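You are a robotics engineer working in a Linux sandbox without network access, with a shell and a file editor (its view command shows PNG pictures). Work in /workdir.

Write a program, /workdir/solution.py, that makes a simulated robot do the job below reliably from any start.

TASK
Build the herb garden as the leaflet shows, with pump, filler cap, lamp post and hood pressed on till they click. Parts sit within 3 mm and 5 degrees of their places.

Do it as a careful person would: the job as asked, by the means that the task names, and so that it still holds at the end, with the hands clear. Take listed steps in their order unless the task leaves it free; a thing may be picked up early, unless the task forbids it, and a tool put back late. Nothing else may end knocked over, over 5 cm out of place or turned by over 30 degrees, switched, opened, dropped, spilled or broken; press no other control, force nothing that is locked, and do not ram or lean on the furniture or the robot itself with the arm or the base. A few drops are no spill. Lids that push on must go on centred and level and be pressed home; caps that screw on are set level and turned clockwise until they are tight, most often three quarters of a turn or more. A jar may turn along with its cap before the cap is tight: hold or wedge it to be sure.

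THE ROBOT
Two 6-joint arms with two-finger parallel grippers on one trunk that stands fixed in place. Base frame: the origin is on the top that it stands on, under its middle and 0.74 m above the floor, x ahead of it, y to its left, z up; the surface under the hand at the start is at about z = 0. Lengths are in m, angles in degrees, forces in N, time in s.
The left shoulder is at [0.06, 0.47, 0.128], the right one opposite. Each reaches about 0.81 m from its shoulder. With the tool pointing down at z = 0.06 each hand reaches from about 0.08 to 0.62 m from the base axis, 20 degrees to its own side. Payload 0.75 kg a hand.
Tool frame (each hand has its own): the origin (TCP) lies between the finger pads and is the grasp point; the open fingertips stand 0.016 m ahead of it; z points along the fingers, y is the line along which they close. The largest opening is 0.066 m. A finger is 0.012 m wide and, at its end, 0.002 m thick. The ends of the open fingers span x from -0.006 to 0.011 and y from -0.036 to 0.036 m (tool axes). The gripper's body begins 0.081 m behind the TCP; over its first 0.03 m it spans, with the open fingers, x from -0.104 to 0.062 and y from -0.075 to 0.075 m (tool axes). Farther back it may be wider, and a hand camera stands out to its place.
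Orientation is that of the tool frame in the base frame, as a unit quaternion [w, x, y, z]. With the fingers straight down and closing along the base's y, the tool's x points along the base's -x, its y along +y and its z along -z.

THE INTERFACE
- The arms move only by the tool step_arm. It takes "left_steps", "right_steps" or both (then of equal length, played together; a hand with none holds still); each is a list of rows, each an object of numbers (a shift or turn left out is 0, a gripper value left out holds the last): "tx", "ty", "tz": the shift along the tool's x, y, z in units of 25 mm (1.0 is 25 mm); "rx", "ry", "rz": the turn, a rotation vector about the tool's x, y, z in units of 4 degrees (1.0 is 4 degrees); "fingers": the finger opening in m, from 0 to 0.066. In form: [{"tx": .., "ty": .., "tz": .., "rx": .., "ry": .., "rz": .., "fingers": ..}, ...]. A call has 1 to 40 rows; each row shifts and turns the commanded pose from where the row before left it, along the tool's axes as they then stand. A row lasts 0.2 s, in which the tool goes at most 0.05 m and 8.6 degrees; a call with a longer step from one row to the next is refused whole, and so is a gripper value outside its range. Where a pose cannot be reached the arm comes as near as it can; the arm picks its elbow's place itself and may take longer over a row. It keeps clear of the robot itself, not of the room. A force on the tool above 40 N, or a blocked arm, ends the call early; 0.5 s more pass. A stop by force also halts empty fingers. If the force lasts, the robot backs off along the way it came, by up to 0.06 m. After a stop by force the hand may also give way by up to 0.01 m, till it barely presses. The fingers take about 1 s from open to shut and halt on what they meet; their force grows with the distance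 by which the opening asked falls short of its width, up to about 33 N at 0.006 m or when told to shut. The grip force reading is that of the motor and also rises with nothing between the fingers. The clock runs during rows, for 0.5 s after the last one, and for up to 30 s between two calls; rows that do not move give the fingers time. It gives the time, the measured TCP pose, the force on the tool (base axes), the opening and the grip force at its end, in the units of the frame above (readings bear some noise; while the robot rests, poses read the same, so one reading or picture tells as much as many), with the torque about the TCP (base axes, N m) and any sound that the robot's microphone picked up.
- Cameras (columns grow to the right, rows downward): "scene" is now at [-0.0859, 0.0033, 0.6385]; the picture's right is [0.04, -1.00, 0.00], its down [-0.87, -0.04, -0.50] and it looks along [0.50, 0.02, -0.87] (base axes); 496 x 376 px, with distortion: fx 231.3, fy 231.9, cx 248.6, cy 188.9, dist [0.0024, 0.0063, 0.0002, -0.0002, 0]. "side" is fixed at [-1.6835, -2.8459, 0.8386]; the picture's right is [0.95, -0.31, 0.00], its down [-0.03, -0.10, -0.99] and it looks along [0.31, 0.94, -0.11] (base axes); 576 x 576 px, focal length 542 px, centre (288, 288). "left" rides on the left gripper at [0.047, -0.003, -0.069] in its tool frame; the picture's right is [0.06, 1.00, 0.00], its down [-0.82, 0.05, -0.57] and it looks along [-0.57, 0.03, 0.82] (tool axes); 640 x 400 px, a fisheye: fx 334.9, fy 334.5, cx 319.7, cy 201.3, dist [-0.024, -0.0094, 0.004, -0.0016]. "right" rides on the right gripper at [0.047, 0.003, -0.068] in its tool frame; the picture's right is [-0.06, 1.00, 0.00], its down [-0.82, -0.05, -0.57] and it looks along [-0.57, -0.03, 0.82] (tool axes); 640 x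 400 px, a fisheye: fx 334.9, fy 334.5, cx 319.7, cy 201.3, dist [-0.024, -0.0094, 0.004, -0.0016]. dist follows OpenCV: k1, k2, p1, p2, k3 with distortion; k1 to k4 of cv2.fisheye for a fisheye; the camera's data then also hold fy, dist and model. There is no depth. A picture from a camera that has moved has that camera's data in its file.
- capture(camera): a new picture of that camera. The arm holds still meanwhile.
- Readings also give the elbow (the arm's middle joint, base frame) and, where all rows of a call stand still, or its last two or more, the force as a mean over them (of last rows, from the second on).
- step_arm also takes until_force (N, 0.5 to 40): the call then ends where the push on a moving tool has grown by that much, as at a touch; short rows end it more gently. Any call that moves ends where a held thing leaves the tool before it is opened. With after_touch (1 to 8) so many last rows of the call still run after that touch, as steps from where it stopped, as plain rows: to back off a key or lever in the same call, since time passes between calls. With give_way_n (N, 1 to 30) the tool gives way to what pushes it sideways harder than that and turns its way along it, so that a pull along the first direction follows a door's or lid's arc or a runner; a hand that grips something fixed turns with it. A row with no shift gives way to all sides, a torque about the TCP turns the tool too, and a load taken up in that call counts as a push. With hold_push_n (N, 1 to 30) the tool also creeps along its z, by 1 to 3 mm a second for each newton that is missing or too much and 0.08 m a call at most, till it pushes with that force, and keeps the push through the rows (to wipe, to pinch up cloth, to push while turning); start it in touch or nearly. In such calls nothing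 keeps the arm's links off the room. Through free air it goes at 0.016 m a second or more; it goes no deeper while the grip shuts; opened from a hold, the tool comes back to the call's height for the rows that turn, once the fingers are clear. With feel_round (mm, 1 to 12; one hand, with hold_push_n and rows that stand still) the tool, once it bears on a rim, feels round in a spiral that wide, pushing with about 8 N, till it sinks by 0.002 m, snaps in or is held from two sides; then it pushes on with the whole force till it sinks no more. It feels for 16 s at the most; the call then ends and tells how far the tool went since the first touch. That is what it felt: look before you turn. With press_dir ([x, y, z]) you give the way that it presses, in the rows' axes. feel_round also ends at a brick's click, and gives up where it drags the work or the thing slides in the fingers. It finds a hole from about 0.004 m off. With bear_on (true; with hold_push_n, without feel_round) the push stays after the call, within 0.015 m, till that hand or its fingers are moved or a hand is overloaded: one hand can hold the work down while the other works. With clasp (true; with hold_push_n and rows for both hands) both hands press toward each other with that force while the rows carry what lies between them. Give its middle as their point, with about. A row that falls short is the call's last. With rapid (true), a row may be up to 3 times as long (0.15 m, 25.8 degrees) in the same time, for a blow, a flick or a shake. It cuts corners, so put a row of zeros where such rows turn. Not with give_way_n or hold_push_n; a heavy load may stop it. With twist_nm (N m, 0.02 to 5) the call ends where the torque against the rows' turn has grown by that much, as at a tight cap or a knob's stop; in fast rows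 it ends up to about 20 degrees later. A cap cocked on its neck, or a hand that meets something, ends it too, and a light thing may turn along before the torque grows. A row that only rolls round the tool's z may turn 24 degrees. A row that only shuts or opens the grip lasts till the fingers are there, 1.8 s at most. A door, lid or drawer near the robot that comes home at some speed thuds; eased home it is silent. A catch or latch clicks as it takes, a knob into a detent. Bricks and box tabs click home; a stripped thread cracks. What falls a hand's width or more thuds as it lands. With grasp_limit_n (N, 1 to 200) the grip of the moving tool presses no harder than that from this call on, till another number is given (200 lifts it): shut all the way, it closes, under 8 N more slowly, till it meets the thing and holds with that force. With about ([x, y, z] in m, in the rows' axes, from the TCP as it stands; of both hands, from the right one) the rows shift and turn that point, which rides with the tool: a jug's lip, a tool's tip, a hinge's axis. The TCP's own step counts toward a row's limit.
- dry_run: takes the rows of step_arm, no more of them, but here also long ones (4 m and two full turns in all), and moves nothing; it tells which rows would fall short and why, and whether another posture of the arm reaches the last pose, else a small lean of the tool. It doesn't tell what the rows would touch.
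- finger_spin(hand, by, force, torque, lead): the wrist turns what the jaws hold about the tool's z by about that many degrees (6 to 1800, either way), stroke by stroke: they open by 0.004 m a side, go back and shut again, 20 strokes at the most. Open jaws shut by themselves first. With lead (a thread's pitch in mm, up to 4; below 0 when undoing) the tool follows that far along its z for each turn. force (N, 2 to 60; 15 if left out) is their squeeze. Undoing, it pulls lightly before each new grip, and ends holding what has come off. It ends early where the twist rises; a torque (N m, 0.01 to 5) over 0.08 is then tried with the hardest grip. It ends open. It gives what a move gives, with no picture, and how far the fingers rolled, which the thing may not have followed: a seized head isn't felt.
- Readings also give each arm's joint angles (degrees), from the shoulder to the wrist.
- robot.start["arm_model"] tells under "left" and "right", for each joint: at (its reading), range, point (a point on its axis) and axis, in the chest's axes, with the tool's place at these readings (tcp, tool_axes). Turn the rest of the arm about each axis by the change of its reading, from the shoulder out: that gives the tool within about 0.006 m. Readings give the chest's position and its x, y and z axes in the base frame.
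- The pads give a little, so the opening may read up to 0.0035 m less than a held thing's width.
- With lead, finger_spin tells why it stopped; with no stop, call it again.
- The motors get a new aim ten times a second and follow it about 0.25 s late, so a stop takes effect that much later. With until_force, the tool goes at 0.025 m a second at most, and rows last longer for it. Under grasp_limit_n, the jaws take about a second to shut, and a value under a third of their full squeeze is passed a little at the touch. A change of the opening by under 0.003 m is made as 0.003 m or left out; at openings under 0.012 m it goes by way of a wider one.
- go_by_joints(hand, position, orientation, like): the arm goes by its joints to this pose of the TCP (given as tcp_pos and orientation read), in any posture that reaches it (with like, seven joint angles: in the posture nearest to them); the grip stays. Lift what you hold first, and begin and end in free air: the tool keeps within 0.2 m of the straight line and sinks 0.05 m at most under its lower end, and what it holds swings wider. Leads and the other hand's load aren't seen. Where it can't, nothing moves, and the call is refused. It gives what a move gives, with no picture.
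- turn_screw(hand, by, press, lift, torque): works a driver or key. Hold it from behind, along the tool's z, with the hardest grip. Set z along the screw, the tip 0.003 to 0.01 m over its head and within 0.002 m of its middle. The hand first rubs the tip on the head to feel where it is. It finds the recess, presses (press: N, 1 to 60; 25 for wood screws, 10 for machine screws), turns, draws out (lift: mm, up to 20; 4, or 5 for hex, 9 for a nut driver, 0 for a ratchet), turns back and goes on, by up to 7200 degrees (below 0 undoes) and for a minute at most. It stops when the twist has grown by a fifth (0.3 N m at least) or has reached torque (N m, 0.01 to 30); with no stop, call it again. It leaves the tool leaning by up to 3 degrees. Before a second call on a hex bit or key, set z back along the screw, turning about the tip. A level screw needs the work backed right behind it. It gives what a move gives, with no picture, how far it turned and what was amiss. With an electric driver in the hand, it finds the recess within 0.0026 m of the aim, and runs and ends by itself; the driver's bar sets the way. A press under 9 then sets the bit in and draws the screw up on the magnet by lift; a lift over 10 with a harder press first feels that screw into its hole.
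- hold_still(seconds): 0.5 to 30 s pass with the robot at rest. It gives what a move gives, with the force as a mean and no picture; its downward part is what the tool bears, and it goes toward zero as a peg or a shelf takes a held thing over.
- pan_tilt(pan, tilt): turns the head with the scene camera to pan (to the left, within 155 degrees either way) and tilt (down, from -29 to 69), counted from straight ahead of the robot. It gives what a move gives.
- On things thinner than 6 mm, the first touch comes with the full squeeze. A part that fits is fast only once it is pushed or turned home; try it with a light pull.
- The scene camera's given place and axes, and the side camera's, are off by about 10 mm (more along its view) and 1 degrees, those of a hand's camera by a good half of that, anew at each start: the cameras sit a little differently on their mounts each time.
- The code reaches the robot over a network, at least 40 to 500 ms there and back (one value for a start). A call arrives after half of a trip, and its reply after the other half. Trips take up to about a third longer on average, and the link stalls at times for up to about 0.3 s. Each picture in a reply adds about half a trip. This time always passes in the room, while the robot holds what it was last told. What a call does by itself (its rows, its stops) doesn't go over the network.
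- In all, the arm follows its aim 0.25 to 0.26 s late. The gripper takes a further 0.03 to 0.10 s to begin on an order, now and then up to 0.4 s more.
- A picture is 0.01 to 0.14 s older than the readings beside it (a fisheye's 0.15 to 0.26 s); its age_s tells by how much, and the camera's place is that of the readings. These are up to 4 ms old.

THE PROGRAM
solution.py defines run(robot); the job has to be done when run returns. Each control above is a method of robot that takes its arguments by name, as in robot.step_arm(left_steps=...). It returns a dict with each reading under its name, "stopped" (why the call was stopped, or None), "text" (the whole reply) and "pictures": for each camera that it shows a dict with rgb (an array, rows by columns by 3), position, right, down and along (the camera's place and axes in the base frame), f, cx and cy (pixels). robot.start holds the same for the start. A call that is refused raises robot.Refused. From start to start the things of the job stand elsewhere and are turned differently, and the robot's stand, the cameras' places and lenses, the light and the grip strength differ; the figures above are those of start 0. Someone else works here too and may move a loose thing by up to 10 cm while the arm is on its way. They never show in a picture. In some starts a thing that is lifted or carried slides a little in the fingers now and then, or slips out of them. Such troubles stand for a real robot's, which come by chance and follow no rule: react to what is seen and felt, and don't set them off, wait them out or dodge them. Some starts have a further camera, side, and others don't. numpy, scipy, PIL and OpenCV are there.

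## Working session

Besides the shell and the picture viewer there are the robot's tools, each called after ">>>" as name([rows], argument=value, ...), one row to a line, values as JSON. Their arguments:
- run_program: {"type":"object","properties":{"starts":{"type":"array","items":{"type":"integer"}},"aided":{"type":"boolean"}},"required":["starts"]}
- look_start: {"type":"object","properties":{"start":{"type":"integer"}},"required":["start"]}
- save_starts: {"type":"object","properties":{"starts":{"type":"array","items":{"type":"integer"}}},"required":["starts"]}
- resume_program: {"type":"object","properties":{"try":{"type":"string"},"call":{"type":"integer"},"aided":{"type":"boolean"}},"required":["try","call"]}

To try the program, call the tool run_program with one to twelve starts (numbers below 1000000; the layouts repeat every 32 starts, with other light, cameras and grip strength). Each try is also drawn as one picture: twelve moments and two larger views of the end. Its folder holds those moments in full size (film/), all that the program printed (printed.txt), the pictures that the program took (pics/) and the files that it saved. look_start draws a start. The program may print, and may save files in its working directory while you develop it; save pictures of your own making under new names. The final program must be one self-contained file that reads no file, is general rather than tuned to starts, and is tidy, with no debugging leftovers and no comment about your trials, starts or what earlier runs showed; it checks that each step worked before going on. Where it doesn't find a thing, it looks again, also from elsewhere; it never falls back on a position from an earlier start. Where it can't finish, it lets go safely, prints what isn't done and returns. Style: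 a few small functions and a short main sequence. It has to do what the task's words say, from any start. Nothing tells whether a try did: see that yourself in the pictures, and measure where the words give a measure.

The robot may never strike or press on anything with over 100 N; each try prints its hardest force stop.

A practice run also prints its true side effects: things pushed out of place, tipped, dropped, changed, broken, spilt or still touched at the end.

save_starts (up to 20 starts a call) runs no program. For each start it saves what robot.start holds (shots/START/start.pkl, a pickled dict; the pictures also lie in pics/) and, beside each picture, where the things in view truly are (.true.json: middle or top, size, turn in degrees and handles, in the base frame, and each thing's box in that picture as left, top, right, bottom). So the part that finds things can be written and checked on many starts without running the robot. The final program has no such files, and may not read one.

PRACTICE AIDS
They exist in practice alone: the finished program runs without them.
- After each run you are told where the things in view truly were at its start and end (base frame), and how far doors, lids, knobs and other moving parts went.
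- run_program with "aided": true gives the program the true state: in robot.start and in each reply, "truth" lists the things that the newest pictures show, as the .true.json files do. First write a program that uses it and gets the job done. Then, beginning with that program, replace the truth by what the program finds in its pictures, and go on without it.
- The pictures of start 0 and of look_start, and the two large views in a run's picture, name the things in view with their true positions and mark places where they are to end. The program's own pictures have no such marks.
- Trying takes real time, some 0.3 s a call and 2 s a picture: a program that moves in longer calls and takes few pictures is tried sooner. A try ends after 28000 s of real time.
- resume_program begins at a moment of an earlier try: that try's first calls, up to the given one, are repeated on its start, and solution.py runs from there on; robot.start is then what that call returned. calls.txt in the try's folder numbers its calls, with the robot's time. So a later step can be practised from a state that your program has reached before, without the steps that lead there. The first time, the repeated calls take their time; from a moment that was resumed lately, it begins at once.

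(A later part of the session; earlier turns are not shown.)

View /workdir/tmp/b.png

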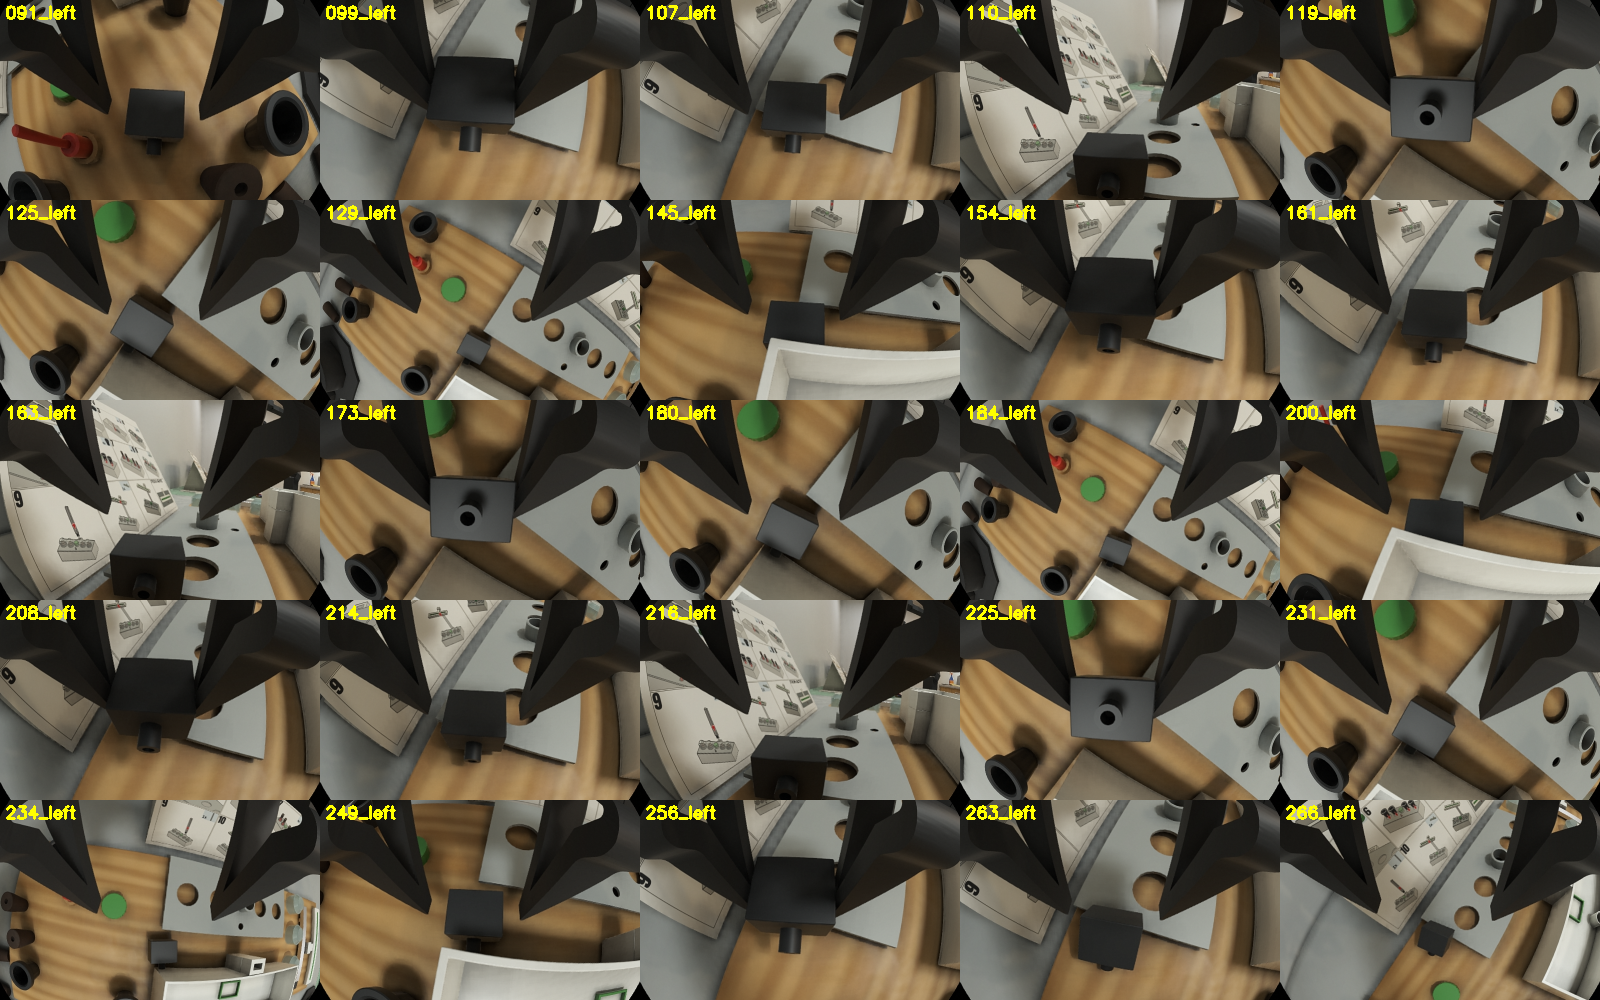

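```bash
cd /workdir && cat src/f_plan.py
```

```text
# ---------------------------------------------------------------- keeping clear

DOWN = pose(axes=np.diag([-1.0, 1.0, -1.0]))
AMPLE = 0.03


@lru_cache(None)
def hand_shape(width):
    """The gripper in its tool frame, opened by so many millimetres."""
    shape = Shape(2)
    sections = [(-29, 29, 7.3, 42, -81), (-29, 29, 7.3, 42, -58), (-18.4, 21, 4.7, 22, -30), (-1.5, 8.5, 0, 2, 16.6)]
    for side in (1, -1):
        rings = [rectangle(x0, x1, *sorted([side * (width / 2 + y0), side * (width / 2 + y1)]), z)
                 for x0, x1, y0, y1, z in sections]
        for low, high, spacing in zip(rings, rings[1:], (0.008, 0.005, 0.002)):
            shape.spacing = spacing
            shape.loft(low, high, drawn='')
    shape.spacing = 0.006
    shape.box(-36, 36, -75, 75, -115, -81, drawn='').box(-40, 35, -35, 35, -190, -115, drawn='')
    shape.box(29, 62, -18, 18, -95, -62, drawn='')
    return shape.loft(rectangle(-113, -40, -22, 22, -140), rectangle(-104, -95, -22, 22, -94), drawn='')


def gap(shape, T, things, least=AMPLE):
    """The distance of a shape at this pose from the nearest of the things, if that is under least."""
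    points, back = apply(T, shape.skin), inverse(T)
    for thing in things:
        near = points[np.linalg.norm(points - thing.middle, axis=1) < thing.radius + AMPLE]
        if len(near):
            distance = thing.shape.distance(apply(inverse(thing.pose), near)).min()
            if distance < 0.02 and thing.radius < 0.3:
                distance = min(distance, shape.distance(apply(back @ thing.pose, thing.shape.skin)).min())
            least = min(least, distance)
    return least


def links_gap(arm, q, things, hand):
    """The distance of the arm's links from the tall things, and of its hand from its own upper arm and foot."""
    true = q + arm.errors[:6]
    R, T = spin(2, true[0]) @ spin(1, true[1]), forward(true)
    corner, elbow, wrist = R[:, 2] * UPPER_ARM[2], R @ UPPER_ARM, T[:3, 3] - HAND * T[:3, 2]
    points = np.vstack([corner + 0.055 * R[:, 1], corner - 0.055 * R[:, 1], corner, np.linspace(elbow, wrist, 7)])
    points, radii = apply(pose(arm.shoulder) @ motion(arm.errors[6:12]), points), [0.02] * 2 + [0.042] * 8
    links = min((thing.shape.distance(apply(inverse(thing.pose), points)) - radii).min() for thing in things
                if thing.middle[2] > 0.09)
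    x, y, z = apply(forward(q), hand.skin).T
    foot = np.maximum(np.hypot(x, y) - 0.114, z + 0.045).min()
    skin = apply(T, hand.skin) @ R
    skin[:, 2] -= np.clip(skin[:, 2], 0, UPPER_ARM[2])
    return min(links, foot, np.linalg.norm(skin, axis=1).min() - 0.04)


def room_at(arm, q, things, width, loaded=True):
    T, hand = arm.tool_at(q), hand_shape(round(1000 * width))
    least = gap(hand, T, things, links_gap(arm, q, things, hand))
    if loaded and arm.load:
        least = gap(arm.load.shape, T @ arm.held, things, least)
    return min(least, AMPLE)


def strain(q):
    """Grows as the joints near their limits, where no correction would be left."""
    if q is None:
        return np.inf
    margin = np.minimum(q - LOWEST, HIGHEST - q) / [1, 1, 2, 1, 1, 1]
    return np.inf if margin.min() < 3 else float((20 / margin ** 2).sum() + 0.3 * (q[3] / 100) ** 2)


def span(a, b):
    """About how far the hand and its load travel between two sets of joint angles."""
    return np.linalg.norm(np.radians(a - b) * [0.5, 0.45, 0.35, 0.2, 0.2, 0.12])


def exits(arm, q):
    """Joint angles that lie straight up from these, or back along the fingers."""
    T, heights = arm.tool_at(q), (0.04, 0.09, 0.15, 0.22)
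    poses = [shift(z=height) @ T for height in heights] + [T @ shift(z=-back) for back in (0.05, 0.1)]
    folded = [np.maximum(q - height * np.array([0, 70, 60, 0, 0, 0]), LOWEST) for height in heights[1:]]
    return [q for q in map(arm.joints_for, poses) if q is not None] + folded


def link_up(trees, clear, tries):
    """A clear way from one tree of ways to the other; failing a direct one, the trees grow at random."""
    pairs = [a + b[::-1] for a in trees[0] for b in trees[1]], [len(a) for a in trees[0] for _ in trees[1]]
    for way, k in sorted(zip(*pairs), key=lambda pair: sum(map(span, pair[0], pair[0][1:]))):
        if clear(way[k - 1], way[k]):
            return way
    random = np.random.default_rng(0)
    for k in range(tries):
        tree, other = trees[k % 2], trees[1 - k % 2]
        branch = tree[random.integers(len(tree))]
        q = np.clip(branch[-1] + random.normal(size=6) * [15, 15, 15, 25, 20, 35], LOWEST, HIGHEST)
        if clear(branch[-1], q):
            tree.append(branch + [q])
            for way in sorted(other, key=lambda way: span(way[-1], q))[:3]:
                if clear(q, way[-1]):
                    return (tree[-1] + way[::-1])[::-1 if k % 2 else 1]
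    return None


def route(arm, goal, things):
    """A way by the joints to the goal that keeps the arm and its load clear of the things, and by how much."""
    ends = [(q, room_at(arm, q, things, arm.width) - 0.002) for q in (arm.q, goal)]

    def clear(a, b):
        for q in np.random.default_rng(0).permutation(np.linspace(a, b, 2 + int(span(a, b) / (wanted + 0.006)))):
            needed = min(wanted, *(room + 0.2 * max(0, span(q, end) - 0.05) for end, room in ends))
            if room_at(arm, q, things, arm.width) < needed:
                return False
        return True

    for wanted, tries in ((0.022, 0), (0.012, 150), (0.005, 300), (0.002, 300)):
        way = link_up([[[end]] + [[end, q] for q in exits(arm, end) if clear(end, q)] for end, _ in ends], clear, tries)
        if way:
            return [q for a, b in zip(way, way[1:]) for q in np.linspace(a, b, 9)[1:]], wanted
    raise Trouble('there is no free way for the %s arm' % arm.side)


def viewpoint(arm, target, distance, things, near, earlier=(), apart=25):
    """Joint angles, as close to near as may be, from which the camera sees the target between the open fingers."""
    offset = shift(distance * 0.375 - 0.047, 0, 0.068 - distance * 0.927)
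    options = []
    for tilt in (0, 15, 30, 45, 60):
        for bearing in range(0, 360, 30 if tilt else 360):
            leaning = pose(target) @ turn(Z, bearing) @ turn(Y, tilt) @ turn(Z, -bearing)
            for roll in range(0, 360, 30):
                T = leaning @ turn(Z, roll) @ DOWN @ offset
                q = arm.joints_for(T)
                sight = target - (T @ arm.drawn_mount)[:3, 3]
                if strain(q) < 2 and angle(sight, -Z) < 62 and all(angle(sight, target - view.eye) > apart for view in earlier):
                    options.append((np.linalg.norm((q - near) * [1.5, 1.5, 1, 1, 1, 0.5]), q, sight))
    for _, q, sight in sorted(options, key=lambda option: option[0]):
        line = target - np.linspace(0.3, 1, 12)[:, None] * sight
        if room_at(arm, q, things, OPEN) > 0.015 and all(
                thing.shape.distance(apply(inverse(thing.pose), line)).min() > 0.008 for thing in things):
            return q
    return None


# ---------------------------------------------------------------- grasps

ROUND = tuple(range(0, 360, 15))
Grip = namedtuple('Grip', 'pose width opening cost')
Plan = namedtuple('Plan', 'cost arm grip goal')


def grips(height, width, leans, bearings=(0,), cost=0.0, rolls=(0,), past=4, slack=12, at=(0, 0)):
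    """Grasps with the fingertips just past a point of the part, leaning about the line of closing."""
    point, tips = pose(np.array([*at, height]) / 1000), pose(past / 1000 * Z - TIP)
    return [Grip(point @ turn(Z, bearing) @ turn(Y, lean) @ DOWN @ turn(Z, roll) @ tips, width / 1000,
                 min(OPEN, (width + slack) / 1000), cost) for bearing in bearings for lean in leans for roll in rolls]


def both_ways(*leans):
    return sorted({sign * lean for lean in leans for sign in (1, -1)})


ANY_LEAN = both_ways(0, 12, 24, 36, 45, 54, 63, 75, 90, 105, 120, 135, 150, 165) + [180]
# For a plug that lies in a tight corner: shallow grasps, and those from end to end.
LAST_RESORTS = (grips(27, 26, both_ways(63, 75, 90, 105, 120), (0, 7.5), 2.5, past=-1, slack=8)
                + [grip for past in (4, -1, -5) for grip in grips(29, 58, [90], [0], 3 - past / 4, (90, -90), past)])
Handling = namedtuple('Handling', 'grips alike force rests')

# For each kind: its grasps, the turns about its upright that leave it looking the same, the grip force,
# and the tilts at which it can be set down.
HANDLING = {
    'pump': Handling(grips(21, 40, ANY_LEAN) + grips(12, 40, ANY_LEAN, cost=0.5) + grips(19, 30, ANY_LEAN, [90], 0.3),
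                     (0, 180), 200, (0, 90)),
    'float': Handling(grips(78, 6, ANY_LEAN) + grips(24, 18, ANY_LEAN, cost=1), ROUND, 200, (0, 90)),
    'deck': Handling(grips(24, 32, both_ways(0, 15, 22, 30, 38), ROUND), (0,), 200, (0,)),
    'cap': Handling(grips(9.5, 39, ANY_LEAN) + grips(4.5, 39, ANY_LEAN, cost=0.5), ROUND, 200, (0, 90)),
    'pot': Handling(grips(47, 47, ANY_LEAN) + grips(20, 33, ANY_LEAN, cost=1), ROUND, 15, (0, 78)),
    'plug': Handling(grips(50, 28.4, ANY_LEAN) + grips(30, 26, ANY_LEAN, cost=1) + LAST_RESORTS, ROUND, 6, (0, 87)),
    'dome': Handling(grips(19, 54, ANY_LEAN), ROUND, 10, (0, 90)),
    'post': Handling(grips(140, 24, (55, 62, 70)) + grips(140, 24, (55, 62, 70), cost=1, past=1)
                     + grips(140, 14, (55, 62, 70), [90]), (0, 180), 200, (90,)),
    'hood': Handling([grip for side in (1, -1) for grip in grips(8, 50, (26, 32, 38, 44), [90 * side], at=(-76, 23 * side))],
                     (0,), 200, (0,)),
}
# Grasps that serve only to move a long part to where it can be taken properly.
MAKESHIFTS = {
    'float': [grip for height in (10, 28, 45, 60) for grip in grips(height, 18 if height < 35 else 6, ANY_LEAN, cost=1, slack=8)],
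    'post': [grip for height in range(50, 231, 30) for width, bearing in ((24, 0), (14, 90))
             for grip in grips(height, width, both_ways(*range(45, 136, 15)), [bearing], 1 + abs(height - 140) / 30, past=1)],
    'hood': grips(9, 24, both_ways(0, 15), (0, 180), 1, at=(-32, 0)) + [
        grip for y in both_ways(35, 70) for grip in grips(9, 50, both_ways(0, 15, 30, 45), (90, 270), abs(y) / 30, at=(-76, y))],
}
HOVER = 0.04


def reach_cost(arm, T, width, things, rise, limit):
    """How awkward it is to bring the open hand straight down to this pose; infinite if it cannot be done."""
    path = [arm.joints_for(T)]
    cost = strain(path[0])
    if cost < limit:
        path += [arm.joints_for(shift(z=height) @ T) for height in (0.015, rise)]
        cost = max(strain(q) for q in path)
    least = AMPLE
    for q in path:
        if cost + 0.006 / least >= limit:
            return np.inf
        least = min(least, room_at(arm, q, things, width, loaded=False))
        if least < 0.0012:
            return np.inf
    return cost + 0.006 / least


def cheapest_reach(arm, poses, grip, things, rise, limit, tried=()):
    """Of these poses of a part, the cost and index of the one at which the grip is most easily made.

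    Poses of the tool that were tried in vain count as harder."""
    best, tools = (limit, None), np.array(poses) @ grip.pose
    slopes = 8 * tools[:, 2, 1] ** 2 + 1.5 * (1 + tools[:, 2, 2])
    for T in tried:
        slopes += 1.5 * (np.abs((tools - T) * [1, 1, 1, 20]).max((1, 2)) < 0.3)
    usable = np.flatnonzero((tools[:, 2, 2] < -0.2) & (slopes < min(limit, 5)))
    for _, index in sorted((strain(arm.joints_for(tools[k])) + slopes[k], k) for k in usable)[:16]:
        cost = slopes[index] + reach_cost(arm, tools[index], grip.opening, things, rise, best[0] - slopes[index])
        if cost < best[0]:
            best = cost, index
    return best


def ways_to_take(arms, part, things, makeshifts=()):
    """The grasps that can be made on the part as it lies, easiest first."""
    handling, ways = HANDLING[part.kind], []
    turned = np.array([turn(Z, degrees) for degrees in handling.alike])
    for arm in arms:
        for grip in [*handling.grips, *makeshifts]:
            cost, index = cheapest_reach(arm, part.pose @ turned, grip, things, HOVER, 10, part.tried)
            if index is not None:
                ways.append(Plan(grip.cost + cost, arm, grip._replace(pose=turned[index] @ grip.pose), None))
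    return sorted(ways, key=lambda way: way.cost)


def plan_move(ways, goals, things, rise=HOVER):
    """Of these ways to take a part, the easiest that brings it to one of the goal poses, or None."""
    best = Plan(16, None, None, None)
    for way in ways:
        cost, index = cheapest_reach(way.arm, goals, way.grip, things, rise, best.cost - way.cost)
        if index is not None:
            best = way._replace(cost=way.cost + cost, goal=goals[index])
    return best if best.arm else None


def free_spots(arm, radius, things):
    """Places on the board or the bench, handy for this arm, with the most room round them."""
    board = next(thing for thing in things if thing.kind == 'board')
    spots = np.array([(x, y * arm.outward, 0) for x in np.arange(0.12, 0.62, 0.015) for y in np.arange(0.2, 0.54, 0.015)])
    outside = (np.abs(apply(inverse(board.pose), spots)) - board.shape.skin.max(0))[:, :2].max(1)
    spots[:, 2] = BOARD_TOP * (outside < 0)
    room = np.min([thing.shape.distance(apply(inverse(thing.pose), spots + height * Z)) - radius - hand
                   for height, hand in ((0.005, 0), (0.03, 0), (0.2, 0.07))
                   for thing in things if thing is not board and thing.middle[2] > 0], 0)
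    costs = 0.02 / np.clip(room, 1e-4, 0.07) + 5 * np.abs(np.linalg.norm((spots - arm.shoulder)[:, :2], axis=1) - 0.39)
    costs[(np.abs(outside) < radius + 0.004) | (room < 0.008)] = np.inf
    chosen = []
    while len(chosen) < 5 and costs.min() < np.inf:
        chosen.append(spots[np.argmin(costs)])
        costs[np.linalg.norm(spots - chosen[-1], axis=1) < 0.05] = np.inf
    return chosen


def resting_poses(part, spot, tilt, yaws):
    """The poses in which the part lies on a spot with its top tilted so far towards these bearings."""
    rolls = [0] if tilt % 180 == 0 else range(0, 360, 90) if part.kind == 'pump' else HANDLING[part.kind].alike
    poses = []
    for roll in rolls:
        lying = turn(Y, tilt) @ turn(Z, roll) @ pose(-part.centre)
        lying = shift(z=0.0005 - apply(lying, part.shape.skin)[:, 2].min()) @ lying
        poses += [pose(spot) @ turn(Z, yaw) @ lying for yaw in yaws]
    return poses


def plans_to_rest(ways, part, things, tilt, yaws=ROUND):
    """Plans that set the part down in the open, tilted so far towards these bearings from the shoulder's."""
    for arm in dict.fromkeys(way.arm for way in ways):
        for spot in free_spots(arm, min(part.radius, 0.06), things):
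            goals = resting_poses(part, spot, tilt, np.add(yaws, heading(arm.shoulder - spot)))
            if part.radius > 0.06:
                goals = [T for T in goals if gap(part.shape, shift(z=0.01) @ T, things) > 0.008]
            plan = goals and plan_move([way for way in ways if way.arm is arm], goals, things)
            if plan:
                yield plan


def plan_rest(ways, part, things, goals):
    """A plan to set the part down so that it can go on to a goal, or at least be stood up; else to get it out."""
    tilts, others = HANDLING[part.kind].rests, []
    sectors = (-20, -40), (20, 40), (-60, -80), (60, 80), (100, 120, 140), (-100, -120, -140), (-160, 160, 180)
    for tilt in tilts:
        for yaws in sectors if tilt or len(tilts) == 1 else [ROUND]:
            for plan in plans_to_rest(ways, part, things, tilt, yaws):
                after = ways_to_take([plan.arm], Thing(part.kind, plan.goal), things)
                if (not goals or plan_move(after, goals, things)
                        or tilt != tilts[0] and any(plans_to_rest(after, part, things, 0))):
                    return plan
                others.append(plan)
    others += plans_to_rest(ways, part, things, 180) if part.pose[2, 2] < -0.7 else []
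    return next((plan for plan in others if np.linalg.norm((plan.goal - part.pose)[:3, 3]) > 0.05), None)
```

```bash
cd /workdir && cat src/i_work.py
```

```text
# ---------------------------------------------------------------- handling

# A seat: the part's place on its base (mm), how far it goes in (mm), the force that makes it click,
# and the heights (mm) from which it may be let go where the fingers cannot follow it all the way.
Seat = namedtuple('Seat', 'kind base place depth force drops')
SEATS = ([Seat('pump', 'tank', (16, 0, 6), 4, 30, (0,)), Seat('float', 'tank', (-43, 0, 6), 23, 0, (0,)),
          Seat('deck', 'tank', (0, 0, 67), 28, 0, (0,)), Seat('cap', 'deck', (0, 0, 23), 11, 30, (0,))]
         + [Seat('pot', 'deck', (0, y, -28), 40, 0, (1, 4, 8)) for y in HOLES]
         + [Seat('plug', 'deck', (0, y, -24), 47, 0, (3, 8, 14)) for y in HOLES]
         + [Seat('dome', 'deck', (0, y, 12), 20, 0, (0,)) for y in HOLES[::-1]]
         + [Seat('post', 'tank', (76, 0, 50), 25, 30, (0,)), Seat('hood', 'post', (0, 0, 235), 16, 30, (4,))])
NUDGES = 0.0013 * np.array([(0, 0), (0, 0), (0, 1), (0, -1), (1, 0), (-1, 0),
                            (1, 1), (-1, -1), (-1, 1), (1, -1), (0, 2), (0, -2)])


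def seat_poses(bench, seat):
    """The poses of a part in its seat. Loose parts keep nearer to the tank's lines than the deck, which has some play."""
    place = bench.the(seat.base).pose @ pose(np.array(seat.place) / 1000)
    play = (apply(bench.origin, np.array(seat.place) / 1000) - place[:3, 3])[:2]
    if seat.base == 'deck' and not seat.force and np.hypot(*play) < 0.003:
        place = shift(*0.7 * play) @ place
    return [place @ turn(Z, degrees) for degrees in HANDLING[seat.kind].alike]


def off_seat(bench, seat, part):
    """How far a part is from its seat: sideways and upward in metres, and turned in degrees."""
    poses = seat_poses(bench, seat)
    offset = part.middle - apply(poses[0], part.centre)
    twist = 0 if len(poses) > 2 else min(angle(T[:3, 0], part.pose[:3, 0]) for T in poses)
    return np.hypot(*offset[:2]), offset[2], max(twist, angle(poses[0][:3, 2], part.pose[:3, 2]))


def part_in(bench, seat):
    """The part that sits in this seat, or None."""
    for part in bench.loose(seat.kind):
        aside, up, turned = off_seat(bench, seat, part)
        near = aside < (0.0024 if part.kind == 'dome' else 0.004) and -0.004 < up < (0.008 if seat.force else 0.004)
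        if part.clicked or near and turned < (7 if seat.force else 5) and not part.in_doubt:
            return part
    return None


def see_part(bench, arm, part):
    """Looks at a part from close by and corrects its pose; tells whether it is where it was thought to be."""
    view, others = arm.look(), bench.without(part)
    found = fit_part(part.kind, part.pose, [view], others, (3, 3, 1.5), (2, 2, 4), (12, 8, 5, 3, 2))
    note('see', part.kind, found.share, found.count, (Thing(part.kind, found.pose).middle - part.middle) * 1000)
    part.in_doubt = found.count < 10 or found.share < (0.8 if found.count < 25 else 0.42)
    if not part.in_doubt:
        part.pose = right_way_round(part.kind, found.pose, [view], others)
        part.in_doubt = part.pose is not found.pose
    return not part.in_doubt


def see_load(arm, view):
    """Corrects how the part sits in the fingers."""
    part = arm.load
    covariance = carried(doubt([2.5, 0.7, 2.5], [2, 6, 2]), inverse(arm.held))
    found = fit(part.shape, part.pose, [view], covariance, (12, 8, 5, 3, 2))
    if found.share < 0.55:
        wide = carried(doubt([5, 0.7, 5], [3, 15, 3]), inverse(arm.held))
        found = max(found, fit_from_afar(part.shape, part.pose, view, wide, 2000), key=merit)
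    note('load', part.kind, found.share, found.count, mm(inverse(arm.tool) @ found.pose @ inverse(arm.held)))
    if found.share > 0.4:
        part.pose, arm.held = found.pose, inverse(arm.tool) @ found.pose
    return found.share > 0.4 and arm.has_hold()


def see_base(bench, base, view):
    """Corrects the pose of all that is built so far from the part that the next one goes on."""
    found = fit_part(base.kind, base.pose, [view], bench.without(base), (1, 1, 0.5), (0.1, 0.1, 0.5), (12, 8, 5, 3, 2))
    note('base', base.kind, found.share, found.count, mm(inverse(base.pose) @ found.pose))
    if found.share > 0.5 and found.count > 11:
        bench.shift_built(base, found.pose)
    elif found.share < 0.3 and found.count > 40:
        bench.the('tank').in_doubt = True
        raise Trouble('the %s is not where it was' % base.kind)


def see_post(bench, arm):
    """Measures the post's top from straight above, since the hood is going to hide it."""
    post = bench.the('post')
    bench.call_on(arm)
    arm.fingers(OPEN)
    bench.move(arm, arm.joints_for(post.pose @ grips(275, 0, [40], [90 * arm.outward])[0].pose))
    found = fit_part('post top', post.pose, [arm.look()], (), (2, 2, 1), (0.1, 0.1, 1), (16, 12, 8, 5, 3, 2))
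    note('post top', found.share, found.count, mm(inverse(post.pose) @ found.pose))
    if found.share > 0.55:
        post.pose = found.pose


def lower(arm, T, stride=0.015):
    """Goes straight down to a pose in short legs; tells whether nothing was in the way."""
    heights = np.linspace(arm.short_of(T), 0, 2 + int(abs(arm.short_of(T)) / stride))[1:]
    for height in heights:
        arm.glide(shift(z=height) @ T, free=False)
        note('lower', height * 1000, miss(arm, T), arm.force, arm.stopped)
        if arm.stopped or arm.short_of(T) - height > 0.0055:
            return False
    return True


def rise(arm, height):
    """Goes straight up, as far as it can."""
    for part in (1, 0.7, 0.4):
        path = arm.line(arm.tool, shift(z=part * height) @ arm.tool)
        if path:
            return arm.follow(path, 0.012)
    return None


def approach(bench, arm, part, T, opening):
    """Brings the opened hand over a pose at the part, and makes sure by sight that the part is there."""
    bench.call_on(arm)
    arm.fingers(opening)
    bench.move(arm, arm.joints_for(shift(z=HOVER) @ T))
    if not see_part(bench, arm, part):
        part.tried.append(T)
        raise Trouble('the %s is not to be seen where it was' % part.kind)


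def take(bench, plan, part):
    arm, grip = plan.arm, plan.grip
    approach(bench, arm, part, part.pose @ grip.pose, grip.opening)
    T, part.in_doubt = part.pose @ grip.pose, True
    part.tried.append(T)
    arm.glide(shift(z=0.022) @ T)
    arm.settle(shift(z=0.022) @ T, height=0.004)
    if not lower(arm, T, 0.012):
        rise(arm, HOVER)
        raise Trouble('the fingers met something at the %s' % part.kind)
    arm.settle(T, tries=3)
    arm.fingers(0, HANDLING[part.kind].force)
    note('gripped', arm.width * 1000, grip.width * 1000, miss(arm, T))
    arm.grip = grip
    if not arm.has_hold() or arm.width > grip.width + 0.003:
        let_go(arm)
        raise Trouble('the %s was not gripped well' % part.kind)
    arm.load, arm.held, arm.source = part, inverse(arm.tool) @ part.pose, part.pose
    arm.held[1, 3] -= (arm.held @ grip.pose)[1, 3]
    rise(arm, HOVER)
    if arm.stopped or not arm.has_hold():
        raise Trouble('the %s did not come along' % part.kind)


def aim_for(bench, arm, goals, height):
    """The tool's pose that brings the part, as it now sits in the fingers, to the handiest of the goals."""
    as_held = arm.grip._replace(pose=inverse(arm.held))
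    nearest = sorted(goals, key=lambda T: -np.trace(T[:3, :3].T @ arm.load.pose[:3, :3]))
    for some in (nearest[:1], nearest):
        index = cheapest_reach(arm, some, as_held, bench.without(arm.load), height, 30)[1]
        if index is not None:
            return some[index] @ as_held.pose
    return nearest[0] @ as_held.pose


def let_go(arm):
    arm.fingers(arm.grip.opening)
    arm.load = None
    rise(arm, HOVER)


def press_home(arm, T, force):
    """Presses harder and harder till there is a click; tells whether there was."""
    clicks = arm.clicks
    for push in np.linspace(force / 5, force, 5):
        arm.press(T, push)
        note('press', push, miss(arm, T), arm.force, arm.stopped, arm.clicks - clicks)
        if arm.clicks > clicks or arm.stopped:
            break
    arm.press(T, 0)
    return arm.clicks > clicks


def line_up(bench, arm, seat, drop, nudge):
    """Brings the held part to just over its seat by sight; gives the tool's pose with the part let down."""
    above = seat.depth / 1000 - drop + 0.005
    for tries in (2, 5):
        view = arm.look()
        if not see_load(arm, view):
            raise Trouble('the %s has shifted in the fingers' % seat.kind)
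        if seat.base != 'post':
            see_base(bench, bench.the(seat.base), view)
        T = aim_for(bench, arm, [shift(*nudge, drop) @ goal for goal in seat_poses(bench, seat)], above)
        arm.glide(shift(z=above) @ T)
        arm.settle(shift(z=above) @ T, 0.0006, 0.002, tries)
        note('above', miss(arm, T))
    return T


def enter(arm, seat, T, depth):
    """Lowers the held part into its seat; tells whether it went in. The hood would tilt on a rim, so that is looked at."""
    mouth = shift(z=max(0, depth - 0.008)) @ T
    if not lower(arm, mouth, 0.007):
        return False
    if seat.kind == 'hood':
        height = (mouth @ arm.held)[2, 3]
        if not see_load(arm, arm.look()) or arm.load.pose[2, 3] > height + 0.005:
            return False
        note('entered', (arm.load.pose[2, 3] - height) * 1000)
    return lower(arm, T)


def put_in(bench, plan, seat, drop):
    """Brings the held part over its seat, lines it up and lowers it in; where it lands on a rim it tries beside."""
    arm, part, depth = plan.arm, plan.arm.load, seat.depth / 1000 - drop
    bench.move(arm, arm.joints_for(shift(z=depth + 0.02) @ plan.goal @ inverse(arm.held)))
    clicks, force = arm.clicks, 0 if drop else seat.force
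    for nudge in NUDGES:
        T = line_up(bench, arm, seat, drop, nudge)
        if enter(arm, seat, T, depth) or force and arm.short_of(T) < depth / 2:
            break
        rise(arm, depth + 0.017 - arm.short_of(T))
    else:
        raise Trouble('the %s does not go in' % part.kind)
    if not seat.force:
        arm.settle(shift(z=arm.short_of(T)) @ T, 0.0004, 0.003)
        note('lower', 0.0, miss(arm, T), arm.force, arm.stopped, 'settled')
    if not arm.has_hold():
        raise Trouble('the %s slipped out' % part.kind)
    if force and arm.clicks == clicks:
        press_home(arm, T, force)
    part.clicked, part.pushes = bool(seat.force) and arm.clicks > clicks, 0
    if force and not part.clicked and arm.short_of(T) < -0.006:
        rise(arm, depth + 0.025)
        raise Trouble('the %s has missed its seat' % part.kind)
    let_go(arm)
    part.pose = shift(z=0 if seat.force else -drop) @ T @ arm.held
    see_part(bench, arm, part)


def push_home(bench, seat, part):
    """Presses on top of a part that sits in its seat, with the fingertips."""
    top = apply(part.pose, part.shape.skin[:, 2].max() * Z)
    poses = [pose(top) @ turn(Z, bearing) @ turn(Y, lean) @ DOWN @ pose(-TIP)
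             for lean in both_ways(0, 15, 30, 40, 50) for bearing in ROUND[::2]]
    fingertips, things = Grip(np.eye(4), 0, 0.04, 0), bench.without(part)
    reaches = [(*cheapest_reach(arm, poses, fingertips, things, HOVER, 12, part.tried), arm) for arm in bench.arms]
    _, index, arm = min(reaches, key=lambda reach: reach[0])
    if index is None:
        raise Trouble('the %s cannot be reached' % part.kind)
    approach(bench, arm, part, poses[index], fingertips.opening)
    T = pose(apply(part.pose, part.shape.skin[:, 2].max() * Z) - top) @ poses[index]
    arm.fingers(0)
    arm.glide(shift(z=0.01) @ T)
    arm.settle(shift(z=0.01) @ T)
    clicks = arm.clicks
    lower(arm, T)
    press_home(arm, T, seat.force + 4)
    part.clicked, part.pushes = arm.clicks > clicks, part.pushes + 1
    rise(arm, HOVER)
    arm.fingers(fingertips.opening)
    see_part(bench, arm, part)


def set_down(bench, plan):
    """Sets the held part down at the plan's goal."""
    arm, part = plan.arm, plan.arm.load
    bench.move(arm, arm.joints_for(shift(z=0.03) @ plan.goal @ inverse(arm.held)))
    see_load(arm, arm.look())
    T = aim_for(bench, arm, [plan.goal], 0.03)
    arm.glide(shift(z=0.02) @ T)
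    if lower(arm, T, 0.01):
        arm.settle(shift(z=-0.001) @ T, 0.003, 0.002, 2)
    let_go(arm)
    see_part(bench, arm, part)


def work_on(bench, seat):
    """Does the next thing that brings a part nearer to this seat."""
    goals = seat_poses(bench, seat)
    parts = sorted(bench.loose(seat.kind), key=lambda part: np.linalg.norm(part.middle - goals[0][:3, 3]) - part.pose[2, 2])
    if not parts:
        return bench.look_everywhere()
    parts = [part for part in parts if np.linalg.norm(part.pose[:3, 3] - goals[0][:3, 3]) < 0.035] or parts
    for part in parts:
        ways = ways_to_take(bench.arms, part, bench.without(part))
        for drop in np.array(seat.drops) / 1000:
            plan = plan_move(ways, [shift(z=drop) @ T for T in goals], bench.without(part), seat.depth / 1000 + 0.02 - drop)
            if plan:
                note('=====', seat.kind, seat.place[1], 'drop', drop, 'from', part.middle * 1000, 'tilt', angle(part.pose[:3, 2], Z), plan.arm.side, plan.cost, 'leans', angle((part.pose @ plan.grip.pose)[:3, 2], -Z), angle((plan.goal @ plan.grip.pose)[:3, 2], -Z))
                if seat.base == 'post':
                    see_post(bench, plan.arm)
                take(bench, plan, part)
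                return put_in(bench, plan, seat, drop)
    goals = [shift(z=seat.drops[-1] / 1000) @ T for T in goals]
    neighbours = [(gap(other.shape, other.pose, parts), other) for other in bench.loose() if other not in parts]
    for part in parts + [other for room, other in sorted(neighbours, key=lambda item: item[0]) if room < AMPLE]:
        things = bench.without(part)
        ways = ways_to_take(bench.arms, part, things, MAKESHIFTS.get(part.kind, ()))
        plan = plan_rest(ways, part, things, goals if part in parts else [])
        if plan:
            note('===== rest', part.kind, 'from', part.middle * 1000, 'tilt', angle(part.pose[:3, 2], Z), plan.arm.side, plan.cost, 'tilt', angle(plan.goal[:3, 2], Z), plan.goal[:3, 3] * 1000, 'leans', angle((part.pose @ plan.grip.pose)[:3, 2], -Z), angle((plan.goal @ plan.grip.pose)[:3, 2], -Z))
            take(bench, plan, part)
            return set_down(bench, plan)
    parts[0].in_doubt = True
    raise Trouble('the %s cannot be reached' % seat.kind)
```

```bash
cd /workdir && cat src/h_job.py; cat dev/z17.py
```

```text
# ---------------------------------------------------------------- the bench

# Where the left hand stands to look round, seen from the tank: place, bearing, lean and roll.
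LOOKOUTS = [((0.025, 0.15, 0.185), -55, 0, -30), ((0.075, 0.02, 0.135), -60, 15, -110), ((0.025, 0, 0.135), -60, 10, 60),
            ((-0.095, 0.02, 0.185), -75, 0, 75), ((-0.055, 0.1, 0.245), -70, -10, 40), ((0, 0.27, 0.17), -85, 5, 0),
            ((0.02, 0.32, 0.2), -160, 0, 0), ((0.08, 0.43, 0.2), -103, 12, 0), ((0.26, 0.46, 0.2), -130, 0, 0),
            ((0.22, 0.33, 0.17), -122, 10, 0), ((0.14, 0.32, 0.22), -5, -12, 0), ((0.22, 0.38, 0.2), 35, -5, 0),
            ((0.26, 0.26, 0.19), 95, -5, 0), ((0.06, 0.26, 0.22), 80, -8, 0), ((-0.06, 0.19, 0.2), 85, 5, 0),
            ((-0.02, 0.40, 0.23), -10, -8, 0)]
KIT = ['pump', 'float', 'deck', 'cap', 'post', 'hood'] + 4 * ['pot', 'plug', 'dome']
MOST_SWEEPS = 5
LOW, HIGH = np.array([0.0, -0.56, 0]), np.array([0.7, 0.58, 0.16])


class Bench:
    """The arms and all that is known to stand round them."""

    def __init__(self, robot):
        self.robot = robot
        self.arms = [Arm(robot, 'left'), Arm(robot, 'right')]
        self.things = surroundings()
        self.built, self.origin = {}, None
        self.sweeps = 0

    def without(self, *things):
        return [thing for thing in self.things if thing not in things]

    def add(self, kind, T):
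        self.things.append(Thing(kind, T))
        return self.things[-1]

    def the(self, kind):
        return next(thing for thing in self.things if thing.kind == kind)

    def loose(self, kind=None):
        return [thing for thing in self.without(*self.built) if thing.kind in ([kind] if kind else KIT)]

    def missing(self):
        kinds = list(KIT)
        for thing in self.things:
            if thing.kind in kinds:
                kinds.remove(thing.kind)
        return kinds

    def shift_built(self, base, T):
        """Takes all that is built along with one of its parts to a new pose."""
        change = T @ inverse(base.pose)
        for thing in self.built:
            thing.pose = change @ thing.pose

    def doubt_domes(self):
        """The domes stand loosely, so they need another look after a knock or a fall."""
        for part in list(self.built):
            if part.kind == 'dome':
                del self.built[part]
                part.in_doubt = True

    # -- getting about

    def move(self, arm, q):
        if q is None:
            raise Trouble('out of reach')
        path, room = route(arm, q, self.without(arm.load))
        if room < 0.02: note('route', room, len(path) // 8)
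        arm.follow(path, room + 0.008)
        if arm.stopped:
            raise Trouble('the %s arm did not arrive (%s)' % (arm.side, arm.stopped))

    def park(self, arm):
        q = arm.joints_for(shift(0.27, 0.44 * arm.outward, 0.28) @ DOWN)
        if np.abs(q - arm.q).max() > 8:
            self.move(arm, q)

    def call_on(self, arm):
        for other in self.arms:
            if other is not arm:
                self.park(other)

    # -- looking

    def look_from_above(self):
        """Finds the large things, roughly, with the head's camera."""
        for pan, tilt in ((0, 60), (12, 55), (-12, 65)):
            self.robot.pan_tilt(pan=pan, tilt=tilt)
            view = View(self.robot.capture(camera='scene')['pictures']['scene'])
            places = np.arange(0.15, 0.48, 0.012), np.arange(-0.2, 0.2, 0.012)
            found = search('tank', level_poses(*places, BOARD_TOP, range(-32, 33, 4)), [view])[0]
            found = fit(SHAPES['tank'], found.pose, [view], doubt(15, 1.2), (4, 3, 2, 2))
            if found.share > 0.5:
                break
        else:
            raise Trouble('the tank is not to be seen')
        tank = self.add('tank', levelled(found.pose, BOARD_TOP))
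        self.built[tank], self.origin = None, tank.pose
        view.pose = tank.pose @ inverse(found.pose) @ view.pose
        x, y, yaw = *tank.pose[:2, 3], heading(tank.pose[:3, 0])
        boards = level_poses(x + np.arange(0.02, 0.16, 0.01), y + np.arange(-0.1, 0.1, 0.01), 0, yaw + np.arange(-6, 7, 2))
        self.add('board', search('board', boards, [view], [tank])[0].pose)
        leaflets = level_poses(np.arange(0.45, 0.62, 0.012), np.arange(-0.25, 0.25, 0.012), 0, range(-12, 13, 4))
        self.add('leaflet', search('leaflet', leaflets, [view], [tank])[0].pose)

    def look_round(self, arm, look):
        """Pictures of the arm's side of the bench from all round, at each sweep from a little elsewhere."""
        self.call_on(arm)
        arm.fingers(OPEN)
        side, views, aside = arm.outward, [], turn(Z, 140 * self.sweeps)[:3, 0] * 0.04 * (self.sweeps > 0)
        for (x, y, z), bearing, lean, roll in LOOKOUTS:
            place = pose(apply(self.the('tank').pose, aside + (x, side * y, z)))
            q = arm.joints_for(place @ turn(Z, side * bearing) @ turn(Y, -lean) @ turn(Z, side * roll) @ DOWN)
            if strain(q) < np.inf and room_at(arm, q, self.things, OPEN) > 0.01:
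                self.move(arm, q)
                views.append(look())
        arm.white = white_of(views)
        for view in views:
            view.pose, view.tints = arm.tool_at(view.q) @ arm.mount(), tints_of(view, arm.white)
        return views

    def survey(self):
        """Finds the tank, learns the arms' geometry on it, and finds the parts."""
        unseen = Thing('unseen', np.eye(4), Shape(500).box(0, 740, -600, 600, 0, 110, drawn=''))
        self.things.append(unseen)
        for arm in self.arms:
            self.park(arm)
        self.look_from_above()
        views = []
        for arm in self.arms[::-1]:
            views += self.look_round(arm, lambda: arm.calibrate_on(self.the('tank')))
            if sum(target is not None for _, target, _, _ in arm.sightings) < 4:
                raise Trouble('the %s hand does not see the tank' % arm.side)
        self.things.remove(unseen)
        for thing in self.things:
            if thing.kind == 'fixed':
                thing.pose = shift(*np.mean([arm.errors[6:8] for arm in self.arms], 0))
        board = self.the('board')
        found = fit_part('board', board.pose, views, self.built, (10, 10, 1), (0.05, 0.05, 1), (12, 8, 5, 3))
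        board.pose = levelled(found.pose, 0)
        self.take_stock(views, LOW, HIGH - 0.05 * Z)

    def find_garden(self, views):
        """Brings the pose of the tank and of all that is built on it up to date with these views."""
        base = [thing for thing in self.built if thing.kind in ('tank', 'deck')][-1]
        near, others, tank = best_views(views, base.middle, 5), self.without(base), self.the('tank')
        found = fit_part(base.kind, base.pose, near, others, (3, 3, 0.5), (0.1, 0.1, 1), (16, 12, 8, 5, 3, 2))
        if tank.in_doubt and near and found.share < 0.5:
            (x, y, z), steps = base.pose[:3, 3], np.arange(-0.12, 0.12, 0.012)
            poses = level_poses(x + steps, y + steps, z, heading(base.pose[:3, 0]) + np.arange(-40, 41, 4))
            found = search(base.kind, poses, near[:3], (), 17, 6)[0]
        note('garden', base.kind, found.share, found.count, mm(inverse(base.pose) @ found.pose))
        if found.share > 0.5 and found.count > 200:
            self.shift_built(base, found.pose)
        tank.in_doubt = False

    def find_seated(self, views):
        """Finds a missing part that has fallen into the seat that was next, where little of it shows."""
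        for seat in open_seats(self):
            if seat.kind == open_seats(self)[0].kind and seat.kind in self.missing():
                part = Thing(seat.kind, seat_poses(self, seat)[0])
                found = fit_part(part.kind, part.pose, best_views(views, part.middle, 5), self.things, 1, 2, (5, 3, 2))
                note('seated?', seat.kind, seat.place[1], found.share, found.count)
                if found.share > 0.62 and found.count > 150 and not overlaps(part, self.things):
                    self.add(part.kind, found.pose)

    def take_stock(self, views, low, high, sought=None):
        """Brings what is known of the things within a box of space up to date with these views."""
        self.find_garden(views)
        for part in self.loose():
            near = best_views(views, part.middle, 5, self.things)
            if part is sought or len(near) > 1 and (part.middle > low)[:2].all() and (part.middle < high)[:2].all():
                found = fit_part(part.kind, part.pose, near, self.without(part), 3, 5)
                if near and found.share < 0.68 and part.kind in TINTS:
                    other = best_fit(part.kind, [found.pose], near, self.without(part), 9)
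                    found = other if other.share > found.share + 0.05 and other.count > found.count / 2 else found
                note('stock', part.kind, part.middle * 1000, len(near), found.share, found.count, (Thing(part.kind, found.pose).middle - part.middle) * 1000)
                part.pose, part.in_doubt = right_way_round(part.kind, found.pose, near, self.without(part)), False
                if found.share < 0.42:
                    self.things.remove(part)
        if 'deck' in self.missing():
            self.things += deck_in(views, self.things, low, high)
        self.things += parts_in(views, self.things, self.missing(), np.maximum(low, LOW), np.minimum(high, HIGH))
        self.find_seated(views)
        for part in self.loose('float'):
            if part.pose[2, 2] > 0.98 and not any(thing.kind == 'stand' for thing in self.things):
                self.add('stand', part.pose)

    def look_for(self, part):
        """Looks from several sides at where a part should be and takes stock there, or else everywhere."""
        spot, views = np.r_[part.middle[:2], min(part.middle[2], 0.1)], []
        arm = min(self.arms, key=lambda arm: np.linalg.norm(arm.shoulder - spot))
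        self.call_on(arm)
        arm.fingers(OPEN)
        for _ in range(6):
            q = viewpoint(arm, spot, 0.25, self.things, arm.q, views)
            if q is not None:
                self.move(arm, q)
                views.append(arm.look())
                views[-1].tints = tints_of(views[-1], arm.white)
        self.take_stock(views, spot - 0.14, spot + 0.14, part)
        note('look_for', part.kind, len(views), self.missing())
        if part.kind in self.missing() and part not in self.things:
            self.look_everywhere()

    def look_everywhere(self):
        if self.sweeps == MOST_SWEEPS:
            raise Trouble('not to be found: ' + ', '.join(self.missing()))
        self.sweeps += 1
        self.take_stock([view for arm in self.arms for view in self.look_round(arm, arm.look)], LOW, HIGH)
exec(open('/workdir/dev/off.py').read())
KINDS={'level float':'float','pot deck':'deck','net pot':'pot','seed plug':'plug','seedling dome':'dome','water pump':'pump','filler cap':'cap'}
for pat in sys.argv[1:]:
 for run in sorted(glob.glob('/workdir/runs/'+pat)):
    name=run.split('/')[-1]; L=looks(name); s=int(run.split('start')[1])
    try: b=load_ck(name+'/ck_s-1.pkl')
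    except Exception as e: print(name,'no checkpoint',e); continue
    last=int(re.search(r'(\d+) +[\d.]+ CHECKPOINT s-1',open(run+'/log.txt').read())[1])
    err={a.side:a.errors for a in b.arms}; white={a.side:a.white for a in b.arms}; views=[]; truth=[]
    for n,d in L.items():
        if n<=last:
            v=view_of(d,err[d['side']]); v.tints=tints_of(v,white[d['side']]); views.append(v)
            for t in d['truth'] or []:
                if t['name'] in KINDS and not any(u['name']==t['name'] and np.linalg.norm(np.subtract(u['centre'],t['centre']))<.004 for u in truth): truth.append(t)
    old=list(b.things); b.things=[t for t in b.things if t.kind not in KIT and t.kind!='stand']
    b.take_stock(views,LOW,HIGH-0.05*Z)
    W=shift(.2557,-.0008+(.05 if s%32 in(7,10) else 0),BOARD_TOP)@inverse(b.the('tank').pose)
    def audit(things):
        out=[]
        for t in truth:
            k=KINDS[t['name']]; c=[(np.linalg.norm(apply(W,p.middle)-t['centre'])*1000,angle(p.pose[:3,2],Z)) for p in things if p.kind==k]
            d,tilt=min(c) if c else (999,0)
            if d>5 or abs(tilt-t['tilt'])>6: out.append((k,t['centre'],t['tilt'],round(d),round(tilt)))
        return out
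    print(name,'missing',b.missing(),'| new',audit(b.things),'| old',audit(old),flush=True)
```

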